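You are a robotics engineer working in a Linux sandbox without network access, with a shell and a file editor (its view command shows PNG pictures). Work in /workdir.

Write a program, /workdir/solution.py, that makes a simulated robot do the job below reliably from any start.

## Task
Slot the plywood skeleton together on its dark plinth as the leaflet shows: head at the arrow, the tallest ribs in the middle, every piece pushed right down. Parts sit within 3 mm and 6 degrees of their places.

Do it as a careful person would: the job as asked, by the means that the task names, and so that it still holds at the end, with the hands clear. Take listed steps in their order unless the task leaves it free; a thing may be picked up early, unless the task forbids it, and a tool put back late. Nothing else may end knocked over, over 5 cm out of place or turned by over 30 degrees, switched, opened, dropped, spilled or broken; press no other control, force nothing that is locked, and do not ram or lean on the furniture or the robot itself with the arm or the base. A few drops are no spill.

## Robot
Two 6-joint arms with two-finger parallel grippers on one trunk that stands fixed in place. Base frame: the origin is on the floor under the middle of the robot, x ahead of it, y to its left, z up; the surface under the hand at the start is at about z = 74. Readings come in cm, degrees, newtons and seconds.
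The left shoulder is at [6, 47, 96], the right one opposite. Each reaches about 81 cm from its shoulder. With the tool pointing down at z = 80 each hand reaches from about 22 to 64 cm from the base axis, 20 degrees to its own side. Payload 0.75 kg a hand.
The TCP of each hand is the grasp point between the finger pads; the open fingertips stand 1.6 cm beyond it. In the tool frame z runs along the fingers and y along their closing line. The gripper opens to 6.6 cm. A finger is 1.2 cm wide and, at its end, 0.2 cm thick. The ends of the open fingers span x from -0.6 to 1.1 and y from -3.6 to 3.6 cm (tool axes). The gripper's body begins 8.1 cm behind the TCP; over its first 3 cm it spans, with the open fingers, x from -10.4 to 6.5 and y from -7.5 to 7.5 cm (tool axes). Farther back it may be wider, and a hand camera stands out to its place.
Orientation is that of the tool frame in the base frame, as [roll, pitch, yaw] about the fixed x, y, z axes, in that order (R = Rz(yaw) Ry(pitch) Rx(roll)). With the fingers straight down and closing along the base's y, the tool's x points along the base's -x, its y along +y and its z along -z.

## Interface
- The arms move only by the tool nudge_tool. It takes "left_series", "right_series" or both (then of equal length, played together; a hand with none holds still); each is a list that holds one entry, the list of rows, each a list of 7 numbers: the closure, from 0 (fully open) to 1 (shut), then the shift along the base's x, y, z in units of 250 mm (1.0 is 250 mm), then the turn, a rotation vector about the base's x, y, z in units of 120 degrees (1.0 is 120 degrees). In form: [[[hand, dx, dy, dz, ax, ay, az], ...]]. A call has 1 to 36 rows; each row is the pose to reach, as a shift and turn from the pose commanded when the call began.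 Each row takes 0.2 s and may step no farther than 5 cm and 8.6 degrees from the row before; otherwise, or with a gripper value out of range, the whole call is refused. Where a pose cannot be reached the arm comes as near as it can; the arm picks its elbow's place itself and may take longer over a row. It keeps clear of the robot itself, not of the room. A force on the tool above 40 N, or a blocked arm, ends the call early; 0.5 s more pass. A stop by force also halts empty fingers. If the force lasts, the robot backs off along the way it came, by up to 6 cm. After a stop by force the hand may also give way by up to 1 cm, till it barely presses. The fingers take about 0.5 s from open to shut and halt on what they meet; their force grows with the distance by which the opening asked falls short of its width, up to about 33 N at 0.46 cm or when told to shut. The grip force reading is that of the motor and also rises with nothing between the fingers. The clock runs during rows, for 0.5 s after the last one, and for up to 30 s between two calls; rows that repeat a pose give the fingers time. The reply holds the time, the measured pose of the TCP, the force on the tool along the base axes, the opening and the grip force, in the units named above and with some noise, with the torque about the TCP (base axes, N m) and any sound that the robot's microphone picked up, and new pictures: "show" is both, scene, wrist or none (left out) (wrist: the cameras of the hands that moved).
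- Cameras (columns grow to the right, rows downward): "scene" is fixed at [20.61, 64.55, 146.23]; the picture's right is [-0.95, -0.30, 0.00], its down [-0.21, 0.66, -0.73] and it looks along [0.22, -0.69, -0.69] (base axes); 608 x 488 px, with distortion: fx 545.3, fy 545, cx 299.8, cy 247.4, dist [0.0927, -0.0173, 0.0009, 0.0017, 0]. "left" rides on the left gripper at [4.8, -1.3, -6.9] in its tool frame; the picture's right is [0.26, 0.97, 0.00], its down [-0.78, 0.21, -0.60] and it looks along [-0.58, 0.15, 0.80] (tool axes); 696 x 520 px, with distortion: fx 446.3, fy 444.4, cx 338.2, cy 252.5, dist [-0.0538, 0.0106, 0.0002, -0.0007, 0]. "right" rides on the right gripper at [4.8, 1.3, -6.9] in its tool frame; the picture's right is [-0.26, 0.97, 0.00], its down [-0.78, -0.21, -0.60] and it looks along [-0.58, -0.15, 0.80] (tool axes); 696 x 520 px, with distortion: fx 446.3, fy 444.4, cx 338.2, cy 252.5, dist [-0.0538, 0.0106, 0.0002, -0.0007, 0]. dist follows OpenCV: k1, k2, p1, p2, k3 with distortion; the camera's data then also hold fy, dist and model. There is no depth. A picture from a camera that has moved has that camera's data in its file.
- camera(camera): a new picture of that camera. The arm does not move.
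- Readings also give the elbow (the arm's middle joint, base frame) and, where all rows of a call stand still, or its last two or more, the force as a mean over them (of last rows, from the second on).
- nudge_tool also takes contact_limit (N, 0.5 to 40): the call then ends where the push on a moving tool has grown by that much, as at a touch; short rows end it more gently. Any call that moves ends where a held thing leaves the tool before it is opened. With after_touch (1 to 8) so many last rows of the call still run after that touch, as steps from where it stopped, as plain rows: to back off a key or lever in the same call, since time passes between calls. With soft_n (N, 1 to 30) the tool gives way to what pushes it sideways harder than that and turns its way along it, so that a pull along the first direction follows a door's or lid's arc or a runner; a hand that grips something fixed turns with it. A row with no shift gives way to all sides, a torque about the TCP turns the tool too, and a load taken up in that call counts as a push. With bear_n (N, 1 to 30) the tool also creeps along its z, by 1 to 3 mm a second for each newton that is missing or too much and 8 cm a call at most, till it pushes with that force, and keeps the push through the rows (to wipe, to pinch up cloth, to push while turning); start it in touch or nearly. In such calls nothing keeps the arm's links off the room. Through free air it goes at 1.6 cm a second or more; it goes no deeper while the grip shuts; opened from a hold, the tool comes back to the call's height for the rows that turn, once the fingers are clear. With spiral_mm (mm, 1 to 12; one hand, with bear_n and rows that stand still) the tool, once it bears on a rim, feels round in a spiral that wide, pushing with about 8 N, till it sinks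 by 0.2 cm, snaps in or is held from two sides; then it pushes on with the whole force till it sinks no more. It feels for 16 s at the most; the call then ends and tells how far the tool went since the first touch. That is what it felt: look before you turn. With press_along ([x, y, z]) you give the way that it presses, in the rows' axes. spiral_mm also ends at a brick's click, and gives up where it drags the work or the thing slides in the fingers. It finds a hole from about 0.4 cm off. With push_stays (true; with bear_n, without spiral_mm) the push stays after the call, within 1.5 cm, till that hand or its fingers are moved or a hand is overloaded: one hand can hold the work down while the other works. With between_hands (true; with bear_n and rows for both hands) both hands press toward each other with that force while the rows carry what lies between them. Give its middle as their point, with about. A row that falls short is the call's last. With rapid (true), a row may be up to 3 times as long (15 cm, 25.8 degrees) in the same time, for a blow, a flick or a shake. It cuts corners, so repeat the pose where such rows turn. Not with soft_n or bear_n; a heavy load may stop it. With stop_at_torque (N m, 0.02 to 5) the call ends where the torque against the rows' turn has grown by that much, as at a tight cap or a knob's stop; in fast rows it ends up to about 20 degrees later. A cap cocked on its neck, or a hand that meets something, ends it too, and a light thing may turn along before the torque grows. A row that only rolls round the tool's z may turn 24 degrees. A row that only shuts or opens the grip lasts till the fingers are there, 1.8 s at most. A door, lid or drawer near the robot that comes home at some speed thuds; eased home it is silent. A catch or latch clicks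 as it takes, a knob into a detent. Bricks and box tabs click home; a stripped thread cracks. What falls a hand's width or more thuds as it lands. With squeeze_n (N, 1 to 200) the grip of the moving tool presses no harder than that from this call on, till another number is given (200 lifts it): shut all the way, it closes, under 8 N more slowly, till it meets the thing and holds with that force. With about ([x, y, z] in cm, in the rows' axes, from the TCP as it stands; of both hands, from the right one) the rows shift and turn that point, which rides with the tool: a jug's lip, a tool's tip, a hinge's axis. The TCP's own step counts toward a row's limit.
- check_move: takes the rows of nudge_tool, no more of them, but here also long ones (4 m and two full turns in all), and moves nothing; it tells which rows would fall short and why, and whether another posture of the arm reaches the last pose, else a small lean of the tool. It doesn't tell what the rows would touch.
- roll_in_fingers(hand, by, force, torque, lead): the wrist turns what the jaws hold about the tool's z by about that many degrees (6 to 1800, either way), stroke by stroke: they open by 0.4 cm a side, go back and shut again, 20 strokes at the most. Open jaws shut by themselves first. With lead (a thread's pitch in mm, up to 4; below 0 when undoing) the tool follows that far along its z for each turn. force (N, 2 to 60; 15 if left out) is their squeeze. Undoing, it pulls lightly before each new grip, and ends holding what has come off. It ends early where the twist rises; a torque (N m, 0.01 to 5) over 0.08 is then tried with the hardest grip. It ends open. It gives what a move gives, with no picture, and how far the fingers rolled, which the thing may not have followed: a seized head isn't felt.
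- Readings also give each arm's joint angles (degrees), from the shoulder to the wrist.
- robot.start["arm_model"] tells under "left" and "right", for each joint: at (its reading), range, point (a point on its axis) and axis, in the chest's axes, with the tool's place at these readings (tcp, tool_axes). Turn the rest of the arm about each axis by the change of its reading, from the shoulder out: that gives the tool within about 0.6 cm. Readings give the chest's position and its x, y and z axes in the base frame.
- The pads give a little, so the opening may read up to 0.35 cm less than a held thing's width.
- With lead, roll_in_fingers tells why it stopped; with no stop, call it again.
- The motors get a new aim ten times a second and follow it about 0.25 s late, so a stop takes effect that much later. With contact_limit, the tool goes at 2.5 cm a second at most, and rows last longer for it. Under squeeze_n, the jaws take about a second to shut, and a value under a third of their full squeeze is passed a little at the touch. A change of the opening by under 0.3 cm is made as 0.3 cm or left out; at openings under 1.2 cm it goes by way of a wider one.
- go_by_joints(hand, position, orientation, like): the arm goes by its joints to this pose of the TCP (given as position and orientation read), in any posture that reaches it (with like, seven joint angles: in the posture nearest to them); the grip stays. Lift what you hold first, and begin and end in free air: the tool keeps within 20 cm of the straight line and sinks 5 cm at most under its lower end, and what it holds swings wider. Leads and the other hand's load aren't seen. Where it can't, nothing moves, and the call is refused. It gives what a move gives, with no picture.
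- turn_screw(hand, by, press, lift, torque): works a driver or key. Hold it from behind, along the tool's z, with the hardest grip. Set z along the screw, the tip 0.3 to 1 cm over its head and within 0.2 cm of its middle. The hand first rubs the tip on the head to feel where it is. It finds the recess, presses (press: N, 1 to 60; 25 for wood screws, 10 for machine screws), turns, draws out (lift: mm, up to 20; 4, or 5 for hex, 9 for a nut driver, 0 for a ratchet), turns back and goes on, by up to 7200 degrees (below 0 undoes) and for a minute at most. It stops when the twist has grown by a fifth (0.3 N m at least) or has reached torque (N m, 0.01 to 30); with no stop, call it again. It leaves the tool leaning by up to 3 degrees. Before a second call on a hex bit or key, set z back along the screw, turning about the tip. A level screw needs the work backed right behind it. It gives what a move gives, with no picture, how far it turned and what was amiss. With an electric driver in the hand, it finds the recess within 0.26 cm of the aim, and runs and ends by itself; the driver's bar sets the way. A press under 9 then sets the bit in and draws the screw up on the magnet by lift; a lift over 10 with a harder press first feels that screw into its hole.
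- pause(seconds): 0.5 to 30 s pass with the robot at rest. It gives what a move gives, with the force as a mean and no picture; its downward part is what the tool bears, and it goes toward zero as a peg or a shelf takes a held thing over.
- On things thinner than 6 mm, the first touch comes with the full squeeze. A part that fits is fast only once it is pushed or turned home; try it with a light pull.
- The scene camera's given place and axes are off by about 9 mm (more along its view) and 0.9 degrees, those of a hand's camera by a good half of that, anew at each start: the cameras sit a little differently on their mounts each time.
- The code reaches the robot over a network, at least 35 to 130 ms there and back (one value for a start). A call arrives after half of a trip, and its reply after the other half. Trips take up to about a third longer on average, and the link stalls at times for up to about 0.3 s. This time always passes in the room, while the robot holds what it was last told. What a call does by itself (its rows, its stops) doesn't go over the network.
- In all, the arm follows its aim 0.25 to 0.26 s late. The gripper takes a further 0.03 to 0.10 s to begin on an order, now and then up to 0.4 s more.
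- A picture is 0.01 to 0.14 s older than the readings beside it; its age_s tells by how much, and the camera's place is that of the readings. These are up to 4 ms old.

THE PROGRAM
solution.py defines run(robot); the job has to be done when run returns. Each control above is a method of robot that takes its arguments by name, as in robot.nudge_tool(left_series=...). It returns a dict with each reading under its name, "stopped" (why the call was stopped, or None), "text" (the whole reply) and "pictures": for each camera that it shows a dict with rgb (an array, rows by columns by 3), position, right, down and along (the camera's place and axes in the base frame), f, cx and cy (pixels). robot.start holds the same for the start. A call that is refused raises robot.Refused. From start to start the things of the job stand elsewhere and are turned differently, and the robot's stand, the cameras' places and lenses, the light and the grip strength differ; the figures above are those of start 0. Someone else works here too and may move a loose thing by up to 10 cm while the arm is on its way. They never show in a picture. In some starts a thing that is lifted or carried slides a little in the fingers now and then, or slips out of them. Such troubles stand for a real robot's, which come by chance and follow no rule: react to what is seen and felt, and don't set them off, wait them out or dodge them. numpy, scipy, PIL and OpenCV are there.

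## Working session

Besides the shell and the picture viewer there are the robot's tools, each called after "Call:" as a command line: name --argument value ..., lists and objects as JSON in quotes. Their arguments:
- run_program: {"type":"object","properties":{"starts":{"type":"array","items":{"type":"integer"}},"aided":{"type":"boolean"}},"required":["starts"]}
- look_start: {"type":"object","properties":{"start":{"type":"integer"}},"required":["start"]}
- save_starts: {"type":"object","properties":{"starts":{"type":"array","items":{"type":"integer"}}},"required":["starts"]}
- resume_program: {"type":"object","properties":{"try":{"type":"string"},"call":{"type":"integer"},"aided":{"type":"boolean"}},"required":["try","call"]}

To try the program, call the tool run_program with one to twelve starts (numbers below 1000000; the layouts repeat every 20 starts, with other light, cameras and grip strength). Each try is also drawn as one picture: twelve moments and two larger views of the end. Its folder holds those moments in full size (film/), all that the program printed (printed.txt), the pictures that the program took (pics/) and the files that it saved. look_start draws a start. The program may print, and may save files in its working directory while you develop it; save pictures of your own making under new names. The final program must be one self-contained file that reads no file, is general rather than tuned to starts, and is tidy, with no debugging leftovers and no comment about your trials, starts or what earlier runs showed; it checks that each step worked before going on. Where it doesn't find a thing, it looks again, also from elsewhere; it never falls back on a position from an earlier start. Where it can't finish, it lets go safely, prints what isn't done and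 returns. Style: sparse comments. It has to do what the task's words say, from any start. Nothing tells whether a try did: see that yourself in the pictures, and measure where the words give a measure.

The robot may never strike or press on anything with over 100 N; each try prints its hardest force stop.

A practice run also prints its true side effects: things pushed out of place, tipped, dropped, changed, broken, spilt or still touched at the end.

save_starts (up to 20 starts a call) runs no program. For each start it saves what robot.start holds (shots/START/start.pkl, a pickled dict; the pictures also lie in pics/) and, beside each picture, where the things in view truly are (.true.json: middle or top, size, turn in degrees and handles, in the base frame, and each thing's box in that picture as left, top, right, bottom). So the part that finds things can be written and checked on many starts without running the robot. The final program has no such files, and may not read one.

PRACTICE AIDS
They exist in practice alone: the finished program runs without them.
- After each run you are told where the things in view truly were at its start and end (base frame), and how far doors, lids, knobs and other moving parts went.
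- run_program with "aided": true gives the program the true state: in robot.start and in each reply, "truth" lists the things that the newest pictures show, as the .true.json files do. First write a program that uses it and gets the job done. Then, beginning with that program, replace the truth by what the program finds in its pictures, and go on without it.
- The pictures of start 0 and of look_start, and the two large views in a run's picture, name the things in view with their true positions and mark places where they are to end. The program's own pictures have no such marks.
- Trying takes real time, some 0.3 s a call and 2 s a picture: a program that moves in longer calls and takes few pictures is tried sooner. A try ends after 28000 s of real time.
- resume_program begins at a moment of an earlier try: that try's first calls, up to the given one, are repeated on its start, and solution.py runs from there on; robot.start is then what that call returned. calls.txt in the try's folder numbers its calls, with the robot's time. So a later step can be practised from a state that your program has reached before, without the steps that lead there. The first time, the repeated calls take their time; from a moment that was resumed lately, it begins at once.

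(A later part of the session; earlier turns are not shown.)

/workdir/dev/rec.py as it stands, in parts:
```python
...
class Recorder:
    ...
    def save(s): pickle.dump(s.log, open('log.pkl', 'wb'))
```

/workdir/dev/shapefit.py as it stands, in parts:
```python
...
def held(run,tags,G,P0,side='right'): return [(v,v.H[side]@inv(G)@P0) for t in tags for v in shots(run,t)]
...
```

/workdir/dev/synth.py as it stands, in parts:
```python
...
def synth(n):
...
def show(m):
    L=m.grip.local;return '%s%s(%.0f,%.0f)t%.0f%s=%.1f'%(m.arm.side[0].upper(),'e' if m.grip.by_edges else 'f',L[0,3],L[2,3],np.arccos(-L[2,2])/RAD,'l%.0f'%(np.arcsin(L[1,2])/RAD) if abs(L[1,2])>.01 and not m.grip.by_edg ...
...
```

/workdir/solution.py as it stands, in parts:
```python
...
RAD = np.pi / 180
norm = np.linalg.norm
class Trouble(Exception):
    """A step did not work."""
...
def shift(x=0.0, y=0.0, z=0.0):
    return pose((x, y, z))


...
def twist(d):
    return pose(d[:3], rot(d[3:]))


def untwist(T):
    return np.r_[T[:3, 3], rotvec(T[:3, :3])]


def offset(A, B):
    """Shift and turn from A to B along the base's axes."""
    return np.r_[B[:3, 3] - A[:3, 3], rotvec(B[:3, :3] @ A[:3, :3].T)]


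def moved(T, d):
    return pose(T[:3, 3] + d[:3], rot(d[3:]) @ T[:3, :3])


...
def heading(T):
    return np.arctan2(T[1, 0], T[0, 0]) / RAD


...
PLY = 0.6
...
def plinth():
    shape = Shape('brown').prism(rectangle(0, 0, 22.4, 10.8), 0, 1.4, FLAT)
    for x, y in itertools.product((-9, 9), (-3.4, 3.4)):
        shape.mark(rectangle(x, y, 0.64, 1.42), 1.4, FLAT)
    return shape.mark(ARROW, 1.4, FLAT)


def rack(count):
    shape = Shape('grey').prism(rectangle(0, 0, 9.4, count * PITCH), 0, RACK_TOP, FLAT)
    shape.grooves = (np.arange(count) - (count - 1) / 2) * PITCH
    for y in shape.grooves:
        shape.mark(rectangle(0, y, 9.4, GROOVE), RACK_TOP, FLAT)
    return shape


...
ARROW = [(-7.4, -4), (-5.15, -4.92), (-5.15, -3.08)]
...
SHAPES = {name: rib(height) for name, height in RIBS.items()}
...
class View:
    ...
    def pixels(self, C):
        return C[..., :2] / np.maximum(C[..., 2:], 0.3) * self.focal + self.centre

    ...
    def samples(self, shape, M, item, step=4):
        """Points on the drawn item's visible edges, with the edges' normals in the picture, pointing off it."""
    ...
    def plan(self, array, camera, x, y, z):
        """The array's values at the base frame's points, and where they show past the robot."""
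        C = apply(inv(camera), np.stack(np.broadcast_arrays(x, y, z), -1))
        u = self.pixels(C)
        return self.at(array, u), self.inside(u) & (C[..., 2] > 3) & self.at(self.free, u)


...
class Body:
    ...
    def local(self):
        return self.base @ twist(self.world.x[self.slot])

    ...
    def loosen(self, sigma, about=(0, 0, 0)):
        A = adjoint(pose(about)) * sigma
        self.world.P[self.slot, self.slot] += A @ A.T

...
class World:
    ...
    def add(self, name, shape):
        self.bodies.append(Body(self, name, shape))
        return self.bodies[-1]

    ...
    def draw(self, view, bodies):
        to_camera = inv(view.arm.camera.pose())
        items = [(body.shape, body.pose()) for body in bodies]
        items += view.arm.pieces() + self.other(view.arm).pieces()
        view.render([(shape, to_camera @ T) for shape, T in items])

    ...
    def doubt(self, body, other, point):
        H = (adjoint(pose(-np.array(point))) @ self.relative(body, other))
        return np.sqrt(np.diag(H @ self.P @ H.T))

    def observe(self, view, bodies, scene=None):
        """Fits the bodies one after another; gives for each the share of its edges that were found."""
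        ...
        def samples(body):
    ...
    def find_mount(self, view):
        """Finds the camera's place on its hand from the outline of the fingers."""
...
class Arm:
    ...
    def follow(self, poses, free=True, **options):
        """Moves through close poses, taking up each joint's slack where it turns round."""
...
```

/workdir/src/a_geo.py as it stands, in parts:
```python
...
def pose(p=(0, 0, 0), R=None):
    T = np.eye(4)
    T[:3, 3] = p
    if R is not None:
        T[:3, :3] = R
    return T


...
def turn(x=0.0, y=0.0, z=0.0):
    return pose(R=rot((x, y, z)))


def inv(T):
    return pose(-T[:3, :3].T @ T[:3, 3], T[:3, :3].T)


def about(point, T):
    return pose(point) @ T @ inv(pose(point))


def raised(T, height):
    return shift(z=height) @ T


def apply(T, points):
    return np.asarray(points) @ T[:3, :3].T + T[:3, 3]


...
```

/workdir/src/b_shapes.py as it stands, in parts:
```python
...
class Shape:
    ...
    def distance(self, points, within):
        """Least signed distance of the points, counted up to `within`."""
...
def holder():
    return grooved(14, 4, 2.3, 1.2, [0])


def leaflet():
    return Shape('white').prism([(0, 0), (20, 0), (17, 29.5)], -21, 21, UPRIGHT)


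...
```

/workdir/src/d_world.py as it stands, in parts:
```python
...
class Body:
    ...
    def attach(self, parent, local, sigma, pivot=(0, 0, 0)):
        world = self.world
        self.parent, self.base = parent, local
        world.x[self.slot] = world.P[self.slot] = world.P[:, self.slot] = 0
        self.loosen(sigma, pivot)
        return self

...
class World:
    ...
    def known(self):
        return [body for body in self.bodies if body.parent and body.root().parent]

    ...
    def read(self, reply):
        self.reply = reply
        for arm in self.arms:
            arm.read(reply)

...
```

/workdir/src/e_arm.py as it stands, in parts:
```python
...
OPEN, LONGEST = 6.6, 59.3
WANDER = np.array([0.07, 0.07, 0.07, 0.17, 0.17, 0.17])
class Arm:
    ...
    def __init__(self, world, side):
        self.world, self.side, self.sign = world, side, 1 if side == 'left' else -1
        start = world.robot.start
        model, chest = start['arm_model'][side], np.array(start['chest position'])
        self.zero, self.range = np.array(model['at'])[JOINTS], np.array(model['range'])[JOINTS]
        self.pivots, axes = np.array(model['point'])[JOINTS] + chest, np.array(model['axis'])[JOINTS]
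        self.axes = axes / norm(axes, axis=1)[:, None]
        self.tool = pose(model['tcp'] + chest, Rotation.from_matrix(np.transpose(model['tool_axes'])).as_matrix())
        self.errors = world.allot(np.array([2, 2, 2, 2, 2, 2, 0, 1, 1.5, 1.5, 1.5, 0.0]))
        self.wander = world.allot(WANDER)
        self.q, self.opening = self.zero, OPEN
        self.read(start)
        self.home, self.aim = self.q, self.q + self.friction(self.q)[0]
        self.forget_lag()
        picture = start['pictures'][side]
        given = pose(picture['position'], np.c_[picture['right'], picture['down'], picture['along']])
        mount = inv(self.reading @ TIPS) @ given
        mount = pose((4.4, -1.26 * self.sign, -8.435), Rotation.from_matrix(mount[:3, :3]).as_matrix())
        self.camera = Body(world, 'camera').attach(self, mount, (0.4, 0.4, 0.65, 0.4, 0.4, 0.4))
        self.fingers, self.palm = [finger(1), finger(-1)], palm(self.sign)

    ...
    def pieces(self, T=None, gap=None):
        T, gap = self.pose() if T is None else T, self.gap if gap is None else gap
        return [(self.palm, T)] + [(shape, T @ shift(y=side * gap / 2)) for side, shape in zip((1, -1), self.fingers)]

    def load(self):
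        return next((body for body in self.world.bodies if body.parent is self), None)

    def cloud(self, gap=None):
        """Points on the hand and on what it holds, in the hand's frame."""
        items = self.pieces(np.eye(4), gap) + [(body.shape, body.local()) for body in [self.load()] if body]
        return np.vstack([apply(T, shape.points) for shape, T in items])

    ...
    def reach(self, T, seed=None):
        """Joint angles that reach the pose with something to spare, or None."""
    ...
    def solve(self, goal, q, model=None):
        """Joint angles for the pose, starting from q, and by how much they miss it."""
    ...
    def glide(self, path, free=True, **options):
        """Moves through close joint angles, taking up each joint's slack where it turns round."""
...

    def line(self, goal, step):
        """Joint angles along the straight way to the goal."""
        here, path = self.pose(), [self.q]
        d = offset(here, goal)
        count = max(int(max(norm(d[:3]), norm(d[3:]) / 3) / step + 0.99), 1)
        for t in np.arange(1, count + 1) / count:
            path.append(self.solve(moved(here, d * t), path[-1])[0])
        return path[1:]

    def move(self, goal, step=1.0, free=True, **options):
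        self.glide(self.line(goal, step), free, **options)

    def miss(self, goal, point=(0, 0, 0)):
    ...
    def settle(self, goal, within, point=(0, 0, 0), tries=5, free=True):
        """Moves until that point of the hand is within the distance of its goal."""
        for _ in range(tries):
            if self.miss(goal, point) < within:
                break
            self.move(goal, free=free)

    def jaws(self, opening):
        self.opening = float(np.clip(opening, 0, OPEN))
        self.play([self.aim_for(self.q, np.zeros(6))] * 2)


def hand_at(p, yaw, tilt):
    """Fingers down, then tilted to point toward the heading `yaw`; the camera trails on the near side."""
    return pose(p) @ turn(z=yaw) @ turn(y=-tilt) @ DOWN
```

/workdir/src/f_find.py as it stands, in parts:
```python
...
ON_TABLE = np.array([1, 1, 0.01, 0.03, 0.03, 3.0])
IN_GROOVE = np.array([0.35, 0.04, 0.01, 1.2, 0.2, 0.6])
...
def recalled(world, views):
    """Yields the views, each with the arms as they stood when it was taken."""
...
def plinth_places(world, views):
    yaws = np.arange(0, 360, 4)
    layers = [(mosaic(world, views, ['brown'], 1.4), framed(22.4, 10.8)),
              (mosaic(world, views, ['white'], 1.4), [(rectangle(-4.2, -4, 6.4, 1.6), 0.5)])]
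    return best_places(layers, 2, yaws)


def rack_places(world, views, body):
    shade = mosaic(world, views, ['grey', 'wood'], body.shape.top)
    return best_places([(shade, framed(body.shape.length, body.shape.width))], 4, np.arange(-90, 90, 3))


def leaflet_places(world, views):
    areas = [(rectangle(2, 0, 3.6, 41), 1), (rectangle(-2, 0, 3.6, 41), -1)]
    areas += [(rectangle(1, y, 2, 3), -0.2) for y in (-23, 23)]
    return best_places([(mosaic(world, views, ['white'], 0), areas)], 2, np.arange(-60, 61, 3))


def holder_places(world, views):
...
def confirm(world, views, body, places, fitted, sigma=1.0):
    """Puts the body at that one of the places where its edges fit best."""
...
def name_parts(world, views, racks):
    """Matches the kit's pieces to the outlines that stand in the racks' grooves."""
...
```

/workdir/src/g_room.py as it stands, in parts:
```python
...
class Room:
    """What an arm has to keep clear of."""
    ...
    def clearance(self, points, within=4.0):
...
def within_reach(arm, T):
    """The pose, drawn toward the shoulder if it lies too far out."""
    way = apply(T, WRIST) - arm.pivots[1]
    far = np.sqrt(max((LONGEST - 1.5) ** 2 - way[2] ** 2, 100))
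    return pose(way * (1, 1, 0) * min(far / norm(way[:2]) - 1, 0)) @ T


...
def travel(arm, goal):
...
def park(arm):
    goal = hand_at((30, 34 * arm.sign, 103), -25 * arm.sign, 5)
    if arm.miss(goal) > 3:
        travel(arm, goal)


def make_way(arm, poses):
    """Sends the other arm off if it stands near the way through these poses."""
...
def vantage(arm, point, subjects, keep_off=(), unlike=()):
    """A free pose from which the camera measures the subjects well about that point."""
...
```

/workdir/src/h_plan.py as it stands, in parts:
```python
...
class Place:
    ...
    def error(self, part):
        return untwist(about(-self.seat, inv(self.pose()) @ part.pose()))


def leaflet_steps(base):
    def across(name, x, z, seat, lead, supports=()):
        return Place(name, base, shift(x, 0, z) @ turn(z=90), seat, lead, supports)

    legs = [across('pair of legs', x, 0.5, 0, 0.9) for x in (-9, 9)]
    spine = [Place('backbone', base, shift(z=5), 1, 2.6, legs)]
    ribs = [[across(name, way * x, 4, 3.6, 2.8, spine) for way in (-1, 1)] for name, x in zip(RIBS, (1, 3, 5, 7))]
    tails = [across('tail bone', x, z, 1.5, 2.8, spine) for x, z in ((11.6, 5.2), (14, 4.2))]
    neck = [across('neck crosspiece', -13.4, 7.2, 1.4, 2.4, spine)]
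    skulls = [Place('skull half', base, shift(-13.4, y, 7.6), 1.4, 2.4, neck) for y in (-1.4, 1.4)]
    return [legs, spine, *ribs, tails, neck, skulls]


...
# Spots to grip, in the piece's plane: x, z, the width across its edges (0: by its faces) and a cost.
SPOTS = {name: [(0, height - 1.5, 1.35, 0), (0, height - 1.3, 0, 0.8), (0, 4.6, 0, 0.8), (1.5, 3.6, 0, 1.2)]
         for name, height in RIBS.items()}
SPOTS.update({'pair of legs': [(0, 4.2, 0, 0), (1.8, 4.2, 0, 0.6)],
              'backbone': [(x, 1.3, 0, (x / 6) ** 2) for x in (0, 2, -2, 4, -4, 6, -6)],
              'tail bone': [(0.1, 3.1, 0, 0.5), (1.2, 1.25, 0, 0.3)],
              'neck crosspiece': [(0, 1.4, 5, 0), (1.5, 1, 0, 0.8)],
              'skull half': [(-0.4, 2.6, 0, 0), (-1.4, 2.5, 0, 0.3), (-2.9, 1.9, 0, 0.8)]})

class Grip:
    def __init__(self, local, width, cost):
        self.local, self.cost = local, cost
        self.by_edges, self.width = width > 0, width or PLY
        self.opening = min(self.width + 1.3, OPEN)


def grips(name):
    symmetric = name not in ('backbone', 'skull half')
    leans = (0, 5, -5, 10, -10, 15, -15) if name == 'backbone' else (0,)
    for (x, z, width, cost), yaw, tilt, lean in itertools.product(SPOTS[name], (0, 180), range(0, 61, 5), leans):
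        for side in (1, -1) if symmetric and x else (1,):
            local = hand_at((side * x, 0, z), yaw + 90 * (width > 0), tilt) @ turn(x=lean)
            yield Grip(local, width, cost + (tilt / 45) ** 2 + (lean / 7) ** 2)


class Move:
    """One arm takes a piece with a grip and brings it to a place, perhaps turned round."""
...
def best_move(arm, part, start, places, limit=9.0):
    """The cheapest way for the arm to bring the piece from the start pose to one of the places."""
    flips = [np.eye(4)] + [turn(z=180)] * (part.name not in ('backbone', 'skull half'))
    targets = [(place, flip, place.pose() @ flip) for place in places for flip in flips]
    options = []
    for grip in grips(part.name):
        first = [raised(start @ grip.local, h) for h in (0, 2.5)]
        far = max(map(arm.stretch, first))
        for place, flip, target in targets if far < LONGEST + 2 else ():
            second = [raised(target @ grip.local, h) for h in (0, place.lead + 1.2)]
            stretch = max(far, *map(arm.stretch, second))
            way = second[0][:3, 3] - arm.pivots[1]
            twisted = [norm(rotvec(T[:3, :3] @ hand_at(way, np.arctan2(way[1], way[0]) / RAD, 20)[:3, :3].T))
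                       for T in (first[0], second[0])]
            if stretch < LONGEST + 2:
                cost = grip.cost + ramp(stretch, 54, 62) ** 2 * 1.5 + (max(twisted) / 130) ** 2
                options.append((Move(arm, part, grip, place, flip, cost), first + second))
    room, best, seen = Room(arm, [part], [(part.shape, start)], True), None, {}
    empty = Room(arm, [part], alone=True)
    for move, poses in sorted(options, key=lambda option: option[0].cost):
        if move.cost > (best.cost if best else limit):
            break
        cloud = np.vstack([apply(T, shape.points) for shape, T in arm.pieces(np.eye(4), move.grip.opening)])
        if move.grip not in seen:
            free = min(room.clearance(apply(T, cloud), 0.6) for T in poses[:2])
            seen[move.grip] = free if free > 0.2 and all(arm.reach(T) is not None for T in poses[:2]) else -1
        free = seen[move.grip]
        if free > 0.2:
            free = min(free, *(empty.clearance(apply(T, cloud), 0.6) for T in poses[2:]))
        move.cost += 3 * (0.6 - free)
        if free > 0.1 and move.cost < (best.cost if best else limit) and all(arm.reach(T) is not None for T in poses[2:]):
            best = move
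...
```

```bash
cd /workdir && cat > tmp/t6.py <<'E'
__name__='x';exec(open('/workdir/dev/synth.py').read())
for n in (0,2,13):
    w,pl,racks,parts=synth(n);bb=parts[0];st=leaflet_steps(pl)
    for p,b in zip(st[0],[p for p in parts if 'legs' in p.name]):p.part=b.attach(pl,p.nominal,np.full(6,.01))
    for arm in w.arms:
        k=0
        for g in sorted(grips('backbone'),key=lambda g:g.cost):
            T=bb.pose()@g.local;U=st[1][0].pose()@g.local
            if all(arm.reach(x) is not None for x in(T,raised(T,2.5),raised(U,3.8))):
                c=np.vstack([apply(M,s.points) for s,M in arm.pieces(T,g.opening)])
                print(n,show(Move(arm,bb,g,0,0,g.cost)),[(b.name,round(float(d),1)) for b in w.known() if (d:=b.shape.distance(apply(inv(b.pose()),c),2))<.7]);k+=1
                if k>3:break
E
python tmp/t6.py
```

```text
0 Lf(-6,1)t52l15=6.8 [('holder', -0.4), ('backbone', -0.3), ('pair of legs', 0.4)]
0 Lf(-6,1)t56l15=7.1 [('holder', -0.4), ('backbone', -0.3), ('pair of legs', 0.2)]
0 Rf(2,1)t30l5=1.1 [('holder', -0.1), ('backbone', 0.6)]
0 Rf(4,1)t21l5=1.2 [('holder', -0.1), ('backbone', 0.6)]
0 Rf(2,1)t35l5=1.2 [('holder', -0.2), ('backbone', 0.6)]
0 Rf(4,1)t40=1.2 [('holder', -0.1), ('backbone', 0.6)]
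2 Rf(4,1)t38l15=5.6 [('holder', -0.3), ('backbone', 0.2)]
2 Rf(4,1)t42l15=5.8 [('holder', -0.3), ('backbone', -0.0)]
2 Rf(6,1)t29l15=5.9 [('holder', -0.3), ('backbone', 0.2)]
2 Rf(6,1)t33l15=6.0 [('holder', -0.3), ('backbone', 0.2)]
13 Lf(-4,1)t30=0.9 [('holder', -0.0), ('backbone', 0.6)]
13 Lf(-2,1)t25l5=0.9 [('holder', -0.1), ('backbone', 0.6)]
13 Lf(0,1)t30l5=1.0 [('holder', -0.1), ('backbone', 0.6)]
13 Lf(-4,1)t35=1.0 [('holder', -0.1), ('backbone', 0.0)]
```

```bash
cd /workdir && python - <<'E'
s=open('src/h_plan.py').read()
s=s.replace("((11.6, 5.2), (14, 4.2))]","((14, 4.2), (11.6, 5.2))]").replace("return [legs, spine, *ribs, tails, neck, skulls]","return [legs, spine, *ribs, tails[:1], tails[1:], neck, skulls]")
s=s.replace("(0, height - 1.5, 1.35, 0)","(0, max(height - 1.5, 5.9), 1.35, 0)").replace("[(x, 1.3, 0, (x / 6) ** 2)","[(x, 2.05, 0, (x / 6) ** 2)").replace("[(0.1, 3.1, 0, 0.5), (1.2, 1.25, 0, 0.3)]","[(0, 3.3, 0, 0), (1.15, 1.5, 0, 0.8)]").replace("(-0.4, 2.6, 0, 0), (-1.4, 2.5, 0, 0.3)","(-0.3, 2.7, 0, 0), (-1.3, 2.5, 0, 0.3)")
s=s.replace('''    def __init__(self, local, width, cost):
        self.local, self.cost = local, cost
''','''    """The hand's pose in the piece's frame. A leaning hand turns the piece square to its pads."""

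    def __init__(self, held, lean, width, cost):
        self.held, self.local, self.cost = held, held @ turn(x=lean), cost
''').replace('''            local = hand_at((side * x, 0, z), yaw + 90 * (width > 0), tilt) @ turn(x=lean)
            yield Grip(local, width, cost''','''            held = hand_at((side * x, 0, z), yaw + 90 * (width > 0), tilt)
            yield Grip(held, lean, width, cost''')
s=s.replace("second = [raised(target @ grip.local, h) for h in (0, place.lead + 1.2)]","second = [raised(target @ grip.held, h) for h in (0.15, place.lead + 1.2)]")
s=s.replace('''        cloud = np.vstack([apply(T, shape.points) for shape, T in arm.pieces(np.eye(4), move.grip.opening)])
''','''        cloud = arm.cloud(move.grip.opening, False)
''')
open('src/h_plan.py','w').write(s)
s=open('src/e_arm.py').read()
s=s.replace("def cloud(self, gap=None):","def cloud(self, gap=None, loaded=True):").replace("for body in [self.load()] if body]","for body in [self.load()] if body and loaded]")
open('src/e_arm.py','w').write(s)
E
sed -i "/free\[0\].name=='tail bone'/d" dev/synth.py
(python dev/synth.py 0 1 2 3 4 5 6 7 8 9 > tmp/o1.txt 2>&1 &  python dev/synth.py 10 11 12 13 14 15 16 17 18 19 > tmp/o2.txt 2>&1; wait); cat tmp/o1.txt tmp/o2.txt | awk '{print $1,$2,$5,$12,$13,$14,$15,$16,$17,$18}'
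```

```text
0 5s Rf(2,2)t30l5=1.7 Re(0,6)t10=0.5 Le(0,6)t25=1.3 Rf(0,3)t0=0.7 Lf(0,3)t0=0.2>Rf(0,3)t5=1.0 Le(0,1)t25=1.7 Lf(-1,2)t5=0.7 Rf(-0,3)t5=0.3>Lf(-0,3)t20=1.0
1 4s Rf(2,2)t30=0.8 Re(0,6)t0=0.3 Le(0,6)t20=0.9 Rf(0,3)t0=0.7 Lf(0,3)t0=0.3>Rf(0,3)t0=1.0 Re(0,1)t25=1.4 Lf(-1,2)t5=0.5 Rf(-1,2)t25=2.6
2 10s Rf(4,2)t33l15=7.2 Re(0,6)t15=0.8 Le(0,6)t25=1.5 Rf(0,3)t5=0.7 Lf(0,3)t5=0.2>Rf(0,3)t10=1.1 Re(0,1)t0=0.3>Le(0,1)t15=1.0 Lf(-1,2)t10=0.8 Rf(-0,3)t5=0.2>Lf(-0,3)t25=1.0
3 6s Lf(-2,2)t25l5=1.6 Le(0,6)t0=0.2 Le(0,6)t10=1.0 Rf(0,3)t5=0.8 Lf(0,3)t5=0.3>Rf(0,3)t5=1.1 Le(0,1)t5=0.6 Lf(-1,2)t5=0.5 Rf(-0,3)t0=0.3>Lf(-1,2)t5=0.5
4 8s Lf(-2,2)t30=1.3 Le(0,6)t0=0.3 Le(0,6)t10=1.1 Rf(0,3)t20=1.7 Lf(0,3)t0=0.2>Rf(-1,2)t25=2.2 Le(0,1)t0=0.5 Lf(-1,2)t5=0.6 Rf(-0,3)t5=0.2>Lf(-1,2)t5=0.6
5 5s Lf(-4,2)t30=1.4 Le(0,6)t10=0.5 Le(0,6)t10=0.3>Re(0,6)t0=0.2 Rf(0,3)t0=0.7 Lf(0,3)t15=0.6>Rf(0,3)t0=1.0 Le(0,1)t15=1.0 Lf(-1,2)t5=0.6 Rf(-1,2)t35=2.9
6 5s Lf(-4,2)t45l5=2.7 Re(0,6)t10=0.5 Le(0,6)t20=0.9 Rf(0,3)t0=0.7 Lf(0,3)t5=0.2>Rf(0,3)t5=1.0 Le(0,1)t25=1.7 Lf(-1,2)t5=0.4 Rf(-0,3)t5=0.3>Lf(-1,2)t5=0.6
7 4s Lf(0,2)t20=0.7 Le(0,6)t0=0.3 Le(0,6)t10=1.1 Rf(0,3)t0=0.8 Lf(1,2)t25=2.9 Le(0,1)t5=0.7 Lf(-1,2)t5=0.5 Rf(-0,3)t0=0.3>Lf(-1,2)t5=0.6
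8 12s Lf(-2,2)t30=1.0 Le(0,6)t0=0.3 Le(0,6)t5=0.1>Re(0,6)t15=0.6 Rf(0,3)t0=0.8 Lf(0,3)t0=0.3>Rf(0,3)t5=1.1 Le(0,1)t0=0.4 Lf(-1,2)t5=0.6 Rf(-0,3)t0=0.2>Lf(-1,2)t5=0.6
9 4s Rf(2,2)t30=1.1 Re(0,6)t5=0.3 Le(0,6)t50=3.0 Rf(0,3)t0=0.7 Lf(0,3)t0=0.2>Rf(0,3)t5=1.0 Re(0,1)t25=1.5 Lf(-0,3)t30=1.5 Rf(-1,2)t30=2.8
10 6s Rf(2,2)t30=1.1 Re(0,6)t5=0.2 Le(0,6)t25=1.6 Rf(0,3)t0=0.7 Lf(0,3)t5=0.2>Rf(0,3)t0=1.0 Re(0,1)t0=0.2>Le(0,1)t15=1.1 Lf(-1,2)t10=0.8 Rf(-0,3)t0=0.2>Lf(-0,3)t25=1.1
11 4s Lf(-6,2)t40l5=2.9 Re(0,6)t0=0.3 Le(0,6)t30=1.6 Rf(0,3)t0=0.7 Lf(0,3)t0=0.2>Rf(0,3)t5=1.0 Re(0,1)t25=1.6 Lf(-0,3)t20=0.9 Rf(-1,2)t30=2.9
12 5s Lf(-2,2)t30=0.8 Le(0,6)t5=0.2 Re(0,6)t35=1.9 Rf(0,3)t0=0.7 Lf(0,3)t0=0.3>Rf(0,3)t0=1.0 Le(0,1)t20=1.1 Lf(-1,2)t5=0.4 Rf(-0,3)t0=0.3>Lf(-1,2)t5=0.4
13 4s Lf(-2,2)t30l5=1.6 Le(0,6)t5=0.3 Lf(-2,4)t25=3.2 Rf(0,3)t10=1.0 Lf(-1,2)t30=2.4 Le(0,1)t5=0.6 Lf(-1,2)t5=0.6 Rf(-0,3)t5=0.3>Lf(-1,2)t5=0.6
14 6s Lf(-2,2)t35l5=1.9 Le(0,6)t20=1.0 Re(0,6)t20=1.0 Rf(0,3)t0=0.7 Lf(0,3)t0=0.2>Rf(0,3)t10=1.5 Le(0,1)t30=1.9 Lf(-1,2)t5=0.5 Rf(-0,3)t15=0.7>Lf(-1,2)t5=0.7
15 6s Rf(2,2)t30=1.2 Re(0,6)t0=0.3 Le(0,6)t25=1.5 Rf(0,3)t0=0.7 Lf(0,3)t0=0.3>Rf(0,3)t10=1.1 Le(0,1)t30=2.0 Lf(-1,2)t10=0.8 Rf(-0,3)t5=0.2>Lf(-0,3)t25=1.0
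16 5s Rf(2,2)t35=1.2 Re(0,6)t15=0.7 Le(0,6)t15=0.7 Rf(0,3)t0=0.8 Lf(0,3)t10=0.4>Rf(0,3)t0=1.1 Le(0,1)t10=0.8 Lf(-1,2)t5=0.5 Rf(-0,3)t0=0.3>Lf(-1,2)t5=0.6
17 10s Lf(-2,2)t25=0.8 Le(0,6)t5=0.3 Le(0,6)t0=0.1>Re(0,6)t5=0.3 Rf(0,3)t0=0.8 Lf(0,3)t0=0.3>Rf(0,3)t0=1.0 Le(0,1)t0=0.5 Lf(-1,2)t5=0.5 Rf(-0,3)t0=0.3>Lf(-1,2)t5=0.5
18 9s Lf(-4,2)t35l5=2.3 Le(0,6)t10=0.6 Le(0,6)t0=0.2>Re(0,6)t15=0.6 Rf(0,3)t0=0.8 Lf(0,3)t0=0.2>Rf(0,3)t5=1.1 Le(0,1)t5=0.6 Lf(-1,2)t5=0.6 Rf(-0,3)t5=0.2>Lf(-1,2)t5=0.6
19 5s Rf(2,2)t25=0.7 Re(0,6)t0=0.3 Le(0,6)t10=0.5 Rf(0,3)t0=0.7 Lf(0,3)t0=0.3>Rf(0,3)t0=1.0 Re(0,1)t25=1.7 Lf(-1,2)t5=0.5 Rf(-0,3)t0=0.2>Lf(-1,2)t5=0.5
```

```bash
cd /workdir && cat >> src/f_find.py <<'E'
def face_arrow(world, views, body):
    """Turns the plinth round if its white arrow shows at the other end."""
    inner = np.array([[4, 1, 1], [2, 2, 2], [1, 3, 2], [1, 2, 3]]) @ np.array(ARROW) / 6
    contrast = 0
    for view in recalled(world, views):
        camera = inv(body.pose()) @ view.arm.camera.pose()
        for way in (1, -1):
            white, seen = view.plan(view.colours['white'], camera, *(way * inner.T), 1.4)
            contrast += way * (white * seen).sum()
    if contrast < 0:
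        body.attach(world.table, body.local() @ turn(z=180), ON_TABLE * 0.3)
    return abs(contrast) > 1.5


def find_plinth(world, views, body):
    browns = [view.colours['brown'][view.free].sum() for view in views]
    found = [(plinth_places(world, [views[i]]), views[i]) for i in np.argsort(browns)[::-1][:5]]
    for places, view in sorted(found, key=lambda item: -item[0][0][0])[:3]:
        if confirm(world, [view], body, places, [body], 3):
            for other in recalled(world, views):
                world.observe(other, [body])
            return face_arrow(world, views, body)
    return False


E
cat > src/i_job.py <<'E'
# ---------------------------------------------------------------- the job

# Places of the left hand for a look over the table, with heading and tilt; the right hand mirrors them.
SURVEY = [((36, 12, 101), -30, -5), ((19, 12, 102), -15, 8), ((19, 32, 102), -15, 8), ((33, 44, 102), -100, 10),
          ((50, 26, 98), -100, 5)]
BY_FACES, BY_EDGES = np.array([0.15, 0.05, 0.15, 1.5, 2, 1.5]), np.array([0.05, 0.15, 0.15, 3, 1.5, 2])
SEATED = np.array([0.06, 0.06, 0.15, 1.5, 1.2, 1.5])
NUDGED = np.array([0.15, 0.15, 0.005, 0.02, 0.02, 0.7])
LEAN = 10


class Job:
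    def __init__(self, robot):
        self.world = world = World(robot)
        self.plinth, self.holder = world.add('plinth', plinth()), world.add('holder', holder())
        self.leaflet = world.add('leaflet', leaflet())
        self.racks = [world.add('rack', rack(count)) for count in (8, 7)]
        self.parts = [world.add('backbone', SHAPES['backbone'])]
        self.parts[0].attach(self.holder, shift(z=self.holder.shape.floor), IN_GROOVE)
        self.steps = leaflet_steps(self.plinth)
        for arm in world.arms:
            world.find_mount(world.look(arm, robot.start['pictures'][arm.side]))

    def look_round(self, stray):
        views, random = [], np.random.default_rng(stray)
        for arm in self.world.arms:
            park(self.world.other(arm))
            for (x, y, z), yaw, tilt in SURVEY:
                aside = random.uniform(-1, 1, 4) * (4, 6, 2, 15) * (stray > 0)
                T = hand_at((x, y * arm.sign, z) + aside[:3], yaw * arm.sign + aside[3], tilt)
                if arm.reach(T) is not None:
                    travel(arm, T)
                    views.append(self.world.look(arm))
        return views

    def survey(self):
        world, spine = self.world, self.parts[0]
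        views = self.look_round(0)
        if not find_plinth(world, views, self.plinth):
            raise Trouble('the plinth was not found')
        for body in self.racks:
            if not confirm(world, views, body, rack_places(world, views, body), [body]):
                raise Trouble('a rack was not found')
        if not confirm(world, views, self.holder, holder_places(world, views), [spine]):
            raise Trouble('the backbone was not found')
        confirm(world, views, self.leaflet, leaflet_places(world, views), [self.leaflet])
        for view in recalled(world, views):
            world.observe(view, [self.plinth, *self.racks, spine, self.holder])
        self.parts += name_parts(world, views, self.racks)
        for view in recalled(world, views):
            world.observe(view, self.parts[1:])

    def see(self, arm, base, *more):
        """Takes a picture, and fits the base, what stands on it and the further things to it."""
        world = self.world
        bodies = [base, *(body for body in world.bodies if body.parent is base and body not in more), *more]
        for body in bodies:
            body.loosen(NUDGED * 0.05 if body is base else SEATED * 0.1)
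        return world.observe(world.look(arm), bodies)

    def pick(self, move):
        arm, part, grip, world = move.arm, move.part, move.grip, self.world
        base = part.parent

        def hand(height):
            return raised(part.pose() @ grip.local, height)

        make_way(arm, [hand(0)])
        room, cloud = Room(arm), arm.cloud(OPEN)
        above = next(T for T in (within_reach(arm, hand(h)) for h in np.arange(4, 30, 1.5))
                     if room.clearance(apply(T, cloud)) > 2)
        travel(arm, above)
        if arm.gap < OPEN - 0.5:
            arm.jaws(OPEN)
        base.loosen(NUDGED)
        shares = self.see(arm, base, part)
        if not (shares[base] or shares[part]) or shares[part] == 0:
            raise Trouble(f'the {part.name} is not where it was')
        arm.jaws(grip.opening)
        travel(arm, hand(2.5))
        arm.settle(hand(2.5), 0.2, tries=2)
        arm.move(hand(0.05), 0.7)
        arm.settle(hand(0), 0.13, tries=3)
        spot, sigma = grip.held[:3, 3], BY_EDGES if grip.by_edges else BY_FACES
        arm.jaws(0)
        if not -0.4 < arm.gap - grip.width < 0.25:
            raise Trouble(f'the fingers did not close on the {part.name}')
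        slip = untwist(about(-spot, grip.local @ inv(arm.pose()) @ part.pose()))
        slip *= (0, 1, 1, 1, 0, 0) if grip.by_edges else (1, 0, 1, 0, 1, 0)
        part.attach(arm, inv(grip.held) @ about(spot, twist(slip)) @ move.flip, sigma, apply(move.flip, spot))
        move.spot, move.sigma = apply(move.flip, spot), sigma
        arm.move(raised(arm.pose(), 2.5), 0.6)
        base.loosen(NUDGED)

    def put(self, move):
        arm, part, place, world = move.arm, move.part, move.place, self.world
        watcher, base = world.other(arm), place.base
        sharp = not place.supports
        way = np.sign(place.pose()[:3, 1] @ (arm.pivots[1] - place.pose()[:3, 3]))

        def hand(lift, aside=0.0, lean=0.0):
            leaning = about((0, way * PLY / 2, 0), turn(x=-way * lean))
            return place.pose() @ shift(0, way * aside, lift) @ leaning @ inv(part.local())

        def seat():
            return apply(part.local(), place.seat)

        def look(touched, both=False):
            if touched:
                base.loosen(NUDGED)
                part.loosen(move.sigma, move.spot)
                world.P[arm.wander, arm.wander] += np.diag(WANDER ** 2)
                for support in place.supports:
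                    support.part.loosen(SEATED, support.seat)
            for camera in (watcher, arm)[:1 + both]:
                self.see(camera, base, part)
            return place.error(part)

        slant = (-0.33, LEAN) if sharp else ()
        room, cloud = Room(arm, alone=True), arm.cloud()
        above = next(T for T in (within_reach(arm, hand(place.lead + h, *slant)) for h in np.arange(1.5, 30, 1.0))
                     if room.clearance(apply(T, cloud)) > 1.0)
        make_way(arm, [above])
        travel(arm, above)
        standing = [base] + [body for body in world.bodies if body.parent is base]
        travel(watcher, vantage(watcher, apply(place.pose(), place.seat + (0, 0, place.lead + 0.5)),
                                [[part], standing], [hand(place.lead, *slant), hand(0)]))
        if watcher.gap < OPEN - 0.5:
            watcher.jaws(OPEN)
        base.loosen(NUDGED)
        look(False, True)
        for attempt in range(4):
            arm.move(hand(place.lead + 0.5, *slant))
            look(False, True)
            arm.settle(hand(place.lead + 0.4, *slant), 0.08, seat())
            if sharp:
                arm.follow([hand(place.lead + z, y, LEAN) for y, z in
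                            ((-0.33, 0.15), (-0.3, -0.05), (-0.15, -0.2), (0, -0.3), (0.15, -0.35), (0.2, -0.4))], False)
                look(True)
                arm.follow([hand(place.lead + z, y, lean) for y, z, lean in
                            ((0.15, -0.4, 8), (0.12, -0.45, 6), (0.08, -0.5, 4), (0.05, -0.6, 2), (0, -0.75, 0))], False)
            else:
                arm.move(hand(1.5), 0.4, False)
                look(True)
                arm.settle(hand(1.45), 0.08, seat(), 3, False)
                arm.move(hand(0.2), 0.3, False)
            if look(True)[2] < place.lead - 0.3 if sharp else look(True)[2] < 0.65:
                break
        else:
            raise Trouble(f'the {part.name} does not go in')
        arm.move(hand(-0.5), 0.3, False)
        look(True)
        arm.jaws(move.grip.opening)
        part.attach(base, inv(base.pose()) @ part.pose(), SEATED * 1.5, place.seat)
        place.part = part
        base.loosen(NUDGED)
        arm.move(within_reach(arm, raised(arm.pose(), 3)), 0.7)
        self.see(watcher, base, part)

    def build(self):
        for step in self.steps:
            while free := [place for place in step if not place.part]:
                loose = [part for part in self.parts if part.name == free[0].name and part.parent is not self.plinth]
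                for move in plan(self.world, loose, free, self.racks):
                    self.pick(move)
                    self.put(move)


def run(robot):
    job = Job(robot)
    job.survey()
    job.build()
E
python - <<'E'
s=open('/workdir/src/e_arm.py').read()
s=s.replace('''    def line(self, goal, step):
        """Joint angles along the straight way to the goal."""
        here, path = self.pose(), [self.q]
        d = offset(here, goal)
        count = max(int(max(norm(d[:3]), norm(d[3:]) / 3) / step + 0.99), 1)
        for t in np.arange(1, count + 1) / count:
            path.append(self.solve(moved(here, d * t), path[-1])[0])
        return path[1:]

    def move(self, goal, step=1.0, free=True, **options):
        self.glide(self.line(goal, step), free, **options)
''','''    def follow(self, poses, free=True):
        path = [self.q]
        for T in poses:
            path.append(self.solve(T, path[-1])[0])
        self.glide(path[1:], free)

    def move(self, goal, step=1.0, free=True):
        here = self.pose()
        d = offset(here, goal)
        count = max(int(max(norm(d[:3]), norm(d[3:]) / 3) / step + 0.99), 1)
        self.follow([moved(here, d * (i + 1) / count) for i in range(count)], free)
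''')
open('/workdir/src/e_arm.py','w').write(s)
E
cat > dev/trace.py <<'E'


# ---- dev tracing
LOG = open('trace.txt', 'w', buffering=1) if os.getcwd() != '/workdir' else open('/workdir/tmp/trace.txt', 'w', buffering=1)
SEE = 'see' if os.getcwd() != '/workdir' else '/workdir/tmp/see'
os.makedirs(SEE, exist_ok=True)
class Dbg: move = None; n = 0; job = None
def F(v, k=2): return ' '.join('%.*f' % (k, x) for x in np.ravel(v))
def E6(e): return F(e[:3] * 10, 1) + ' |' + F(e[3:], 1)
def note(*a):
    w = Dbg.job.world
    print('%d %.0fs' % (len(w.robot.log) - 1, w.reply['time_s']), *a, file=LOG)
def _overlay(world, view, point=None):
    scene = world.known(); world.draw(view, scene); C = inv(view.arm.camera.pose())
    im = (255 * (view.rgb / 255.) ** .75).astype(np.uint8)
    for i, b in enumerate(scene):
        M = C @ b.pose(); P = view.samples(b.shape, M, i, 5)[0]
        for x, y in np.round(view.pixels(apply(M, P))).astype(int): im[y, x] = (0, 255, 255) if b.shape.colour == 'wood' else (255, 0, 255)
    return im[::-1, ::-1, ::-1]
def wrap(cls, name):
    def deco(f):
        old = getattr(cls, name); setattr(cls, name, lambda *a, **k: f(old, *a, **k))
    return deco
def show(m):
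    L = m.grip.held
    return '%s %s%s(%.0f,%.0f)t%.0f c%.1f' % (m.part.name, m.arm.side[0].upper(), 'e' if m.grip.by_edges else 'f', L[0, 3], L[2, 3], np.arccos(-L[2, 2]) / RAD, m.cost)
@wrap(Job, '__init__')
def _(old, job, robot): Dbg.job = job; old(job, robot)
@wrap(Job, 'see')
def _(old, job, arm, base, *more):
    s = old(job, arm, base, *more); m = Dbg.move; n = len(job.world.robot.log) - 1
    cv2.imwrite('%s/%04d.jpg' % (SEE, n), _overlay(job.world, arm.view), [1, 88])
    e = ''
    if m and base is m.place.base and m.part.parent in (base, m.arm): e = ' err ' + E6(m.place.error(m.part)) + ' sd ' + F(job.world.doubt(m.part, base, m.place.seat)[:3] * 10, 1) + ' base ' + F(base.local()[:2, 3]) + ' %.1f' % heading(base.local())
    note(' see', arm.side[0], ''.join('-' if v is None else 'X' if v == 0 else str(min(int(v * 10), 9)) for v in s.values()) + e)
    return s
@wrap(Job, 'pick')
def _(old, job, m, *a):
    Dbg.move = None; note('PICK', show(m)); old(job, m, *a); note(' gap %.2f' % m.arm.gap, E6(untwist(m.grip.held @ m.part.local() @ m.flip)))
@wrap(Job, 'put')
def _(old, job, m, *a):
    Dbg.move = m; note('PUT', m.place.base.name, F(m.place.nominal[:2, 3], 1)); old(job, m, *a)
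@wrap(Arm, 'glide')
def _(old, arm, path, *a, **k):
    old(arm, path, *a, **k); m = Dbg.move
    if m and m.arm is arm and m.part.parent is arm:
        note('  mv%d lag %s q %s -> %s' % (len(path), F(offset(arm.hand(path[-1])[0], arm.pose())[:3] * 10, 1), F(arm.q - path[-1], 1), E6(m.place.error(m.part))))
_run = run
def run(robot):
    t = time.time(); robot = Recorder(robot, *REPLAY)
    try: _run(robot)
    except Exception: traceback.print_exc(limit=-3, file=sys.stdout); traceback.print_exc(file=LOG)
    finally: robot.save(); print('real %.0f cpu %.0f' % (time.time() - t, time.process_time()))
import sys
REPLAY = ()
E
cat > dev/mk.sh <<'E'
#!/bin/sh
cd /workdir; cat src/[a-y]_*.py dev/rec.py dev/trace.py > solution.py; for x in "$@"; do echo "$x" >> solution.py; done; python -m py_compile solution.py
E
chmod +x dev/mk.sh; dev/mk.sh "_ls = leaflet_steps" "leaflet_steps = lambda b: _ls(b)[:3]"
```

```text
(no output)
```

Call:
run_program --starts '[3,14]'

```text
start 3: the program ran to its end; ended at 61 s after 24 calls; force stops 0; side effects: none; picture: runs/009_start3/film.png
truly, at the start (base frame, cm): dark plinth middle [41.6, 5.8, 74.7], turned -86.0 degrees; pair of legs middle [28.4, 14.2, 78.0], turned -88.0 degrees; pair of legs middle [26.5, -3.1, 78.0], turned -90.0 degrees; backbone middle [58.0, 7.8, 77.0], turned -99.0 degrees; shortest rib middle [27.7, 32.2, 78.0], turned -88.0 degrees; short rib middle [26.4, -17.5, 78.9], turned -90.0 degrees; tall rib middle [28.1, 21.4, 79.8], turned -88.0 degrees; tallest rib middle [27.4, 39.4, 80.7], turned -88.0 degrees; tallest rib middle [26.4, -10.3, 80.7], turned -90.0 degrees; tall rib middle [26.4, -21.1, 79.8], turned -90.0 degrees; short rib middle [28.0, 25.0, 78.9],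 turned -88.0 degrees; shortest rib middle [28.2, 17.8, 78.0], turned -88.0 degrees; tail bone middle [27.6, 35.8, 76.5], turned -88.0 degrees; tail bone middle [26.4, -13.9, 76.5], turned -90.0 degrees; neck crosspiece middle [26.5, -6.7, 75.9], turned -90.0 degrees; skull half middle [27.8, 28.6, 76.3], turned 2.0 degrees
truly, at the end (base frame, cm): dark plinth middle [41.6, 5.8, 74.7], turned -86.0 degrees; pair of legs middle [28.4, 14.2, 78.0], turned -88.0 degrees; pair of legs middle [26.5, -3.1, 78.0], turned -90.0 degrees; backbone middle [58.0, 7.8, 77.0], turned -99.0 degrees; shortest rib middle [27.7, 32.2, 78.0], turned -88.0 degrees; short rib middle [26.4, -17.5, 78.9], turned -90.0 degrees; tall rib middle [28.1, 21.4, 79.8], turned -88.0 degrees; tallest rib middle [27.4, 39.4, 80.7], turned -88.0 degrees; tallest rib middle [26.4, -10.3, 80.7], turned -90.0 degrees; tall rib middle [26.4, -21.1, 79.8], turned -90.0 degrees; short rib middle [28.0, 25.0, 78.9], turned -88.0 degrees; shortest rib middle [28.2, 17.8, 78.0], turned -88.0 degrees; tail bone middle [27.6, 35.8, 76.5], turned -88.0 degrees; tail bone middle [26.4, -13.9, 76.5], turned -90.0 degrees; neck crosspiece middle [26.5, -6.7, 75.9], turned -90.0 degrees; skull half middle [27.8, 28.6, 76.3], turned 2.0 degrees
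Traceback (most recent call last):
  File "solution.py", line 1505, in <lambda>
    old = getattr(cls, name); setattr(cls, name, lambda *a, **k: f(old, *a, **k))
                                                                 ~^^^^^^^^^^^^^^
  File "solution.py", line 1522, in _
    Dbg.move = None; note('PICK', show(m)); old(job, m, *a); note(' gap %.2f' % m.arm.gap, E6(untwist(m.grip.held @ m.part.local() @ m.flip)))
                                            ~~~^^^^^^^^^^^^
  File "solution.py", line 1358, in pick
    raise Trouble(f'the {part.name} is not where it was')
<run_path>.Trouble: the pair of legs is not where it was
real 49 cpu 14

start 14: the program ran to its end; ended at 181 s after 112 calls; force stops 0; side effects: dn legs0 is still touched; picture: runs/009_start14/film.png
truly, at the start (base frame, cm): dark plinth middle [47.9, -4.1, 74.7], turned -90.0 degrees; pair of legs middle [34.2, 5.7, 78.0], turned -92.0 degrees; pair of legs middle [34.4, -10.5, 78.0], turned -90.0 degrees; backbone middle [58.6, 5.4, 77.0], turned -96.0 degrees; shortest rib middle [34.8, 23.7, 78.0], turned -92.0 degrees; short rib middle [34.5, -24.9, 78.9], turned -90.0 degrees; tall rib middle [34.4, 12.9, 79.8], turned -92.0 degrees; tallest rib middle [35.1, 30.9, 80.7], turned -92.0 degrees; tallest rib middle [34.4, -17.7, 80.7], turned -90.0 degrees; tall rib middle [34.5, -28.5, 79.8], turned -90.0 degrees; short rib middle [34.6, 16.5, 78.9], turned -92.0 degrees; shortest rib middle [34.3, 9.3, 78.0], turned -92.0 degrees; tail bone middle [35.0, 27.3, 76.5], turned -92.0 degrees; tail bone middle [34.5, -21.3, 76.5], turned -90.0 degrees; neck crosspiece middle [34.4, -14.1, 75.9], turned -90.0 degrees; skull half middle [34.7, 20.1, 76.3],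 turned -2.0 degrees
truly, at the end (base frame, cm): dark plinth middle [47.3, -3.4, 74.7], turned -88.0 degrees; pair of legs middle [47.0, 6.4, 78.6], turned -88.0 degrees; pair of legs middle [47.6, -12.4, 78.0], turned -88.0 degrees; backbone middle [58.6, 5.4, 77.0], turned -96.0 degrees; shortest rib middle [34.8, 23.8, 78.0], turned -92.0 degrees; short rib middle [34.5, -24.9, 78.9], turned -90.0 degrees; tall rib middle [34.4, 13.0, 79.8], turned -92.0 degrees; tallest rib middle [34.4, -17.7, 80.7], turned -90.0 degrees; tall rib middle [34.5, -28.5, 79.8], turned -90.0 degrees; short rib middle [34.6, 16.6, 78.9], turned -92.0 degrees; shortest rib middle [34.3, 9.4, 78.0], turned -92.0 degrees; tail bone middle [35.0, 27.4, 76.5], turned -92.0 degrees; tail bone middle [34.5, -21.3, 76.5], turned -90.0 degrees; neck crosspiece middle [34.4, -14.1, 75.9], turned -90.0 degrees; skull half middle [34.6, 20.2, 76.3], turned -2.0 degrees; skull half middle [34.5, -32.1, 76.3], turned 0.0 degrees
Traceback (most recent call last):
  File "solution.py", line 1505, in <lambda>
    old = getattr(cls, name); setattr(cls, name, lambda *a, **k: f(old, *a, **k))
                                                                 ~^^^^^^^^^^^^^^
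  File "solution.py", line 1525, in _
    Dbg.move = m; note('PUT', m.place.base.name, F(m.place.nominal[:2, 3], 1)); old(job, m, *a)
                                                                                ~~~^^^^^^^^^^^^
  File "solution.py", line 1430, in put
    raise Trouble(f'the {part.name} does not go in')
<run_path>.Trouble: the pair of legs does not go in
real 162 cpu 21
```

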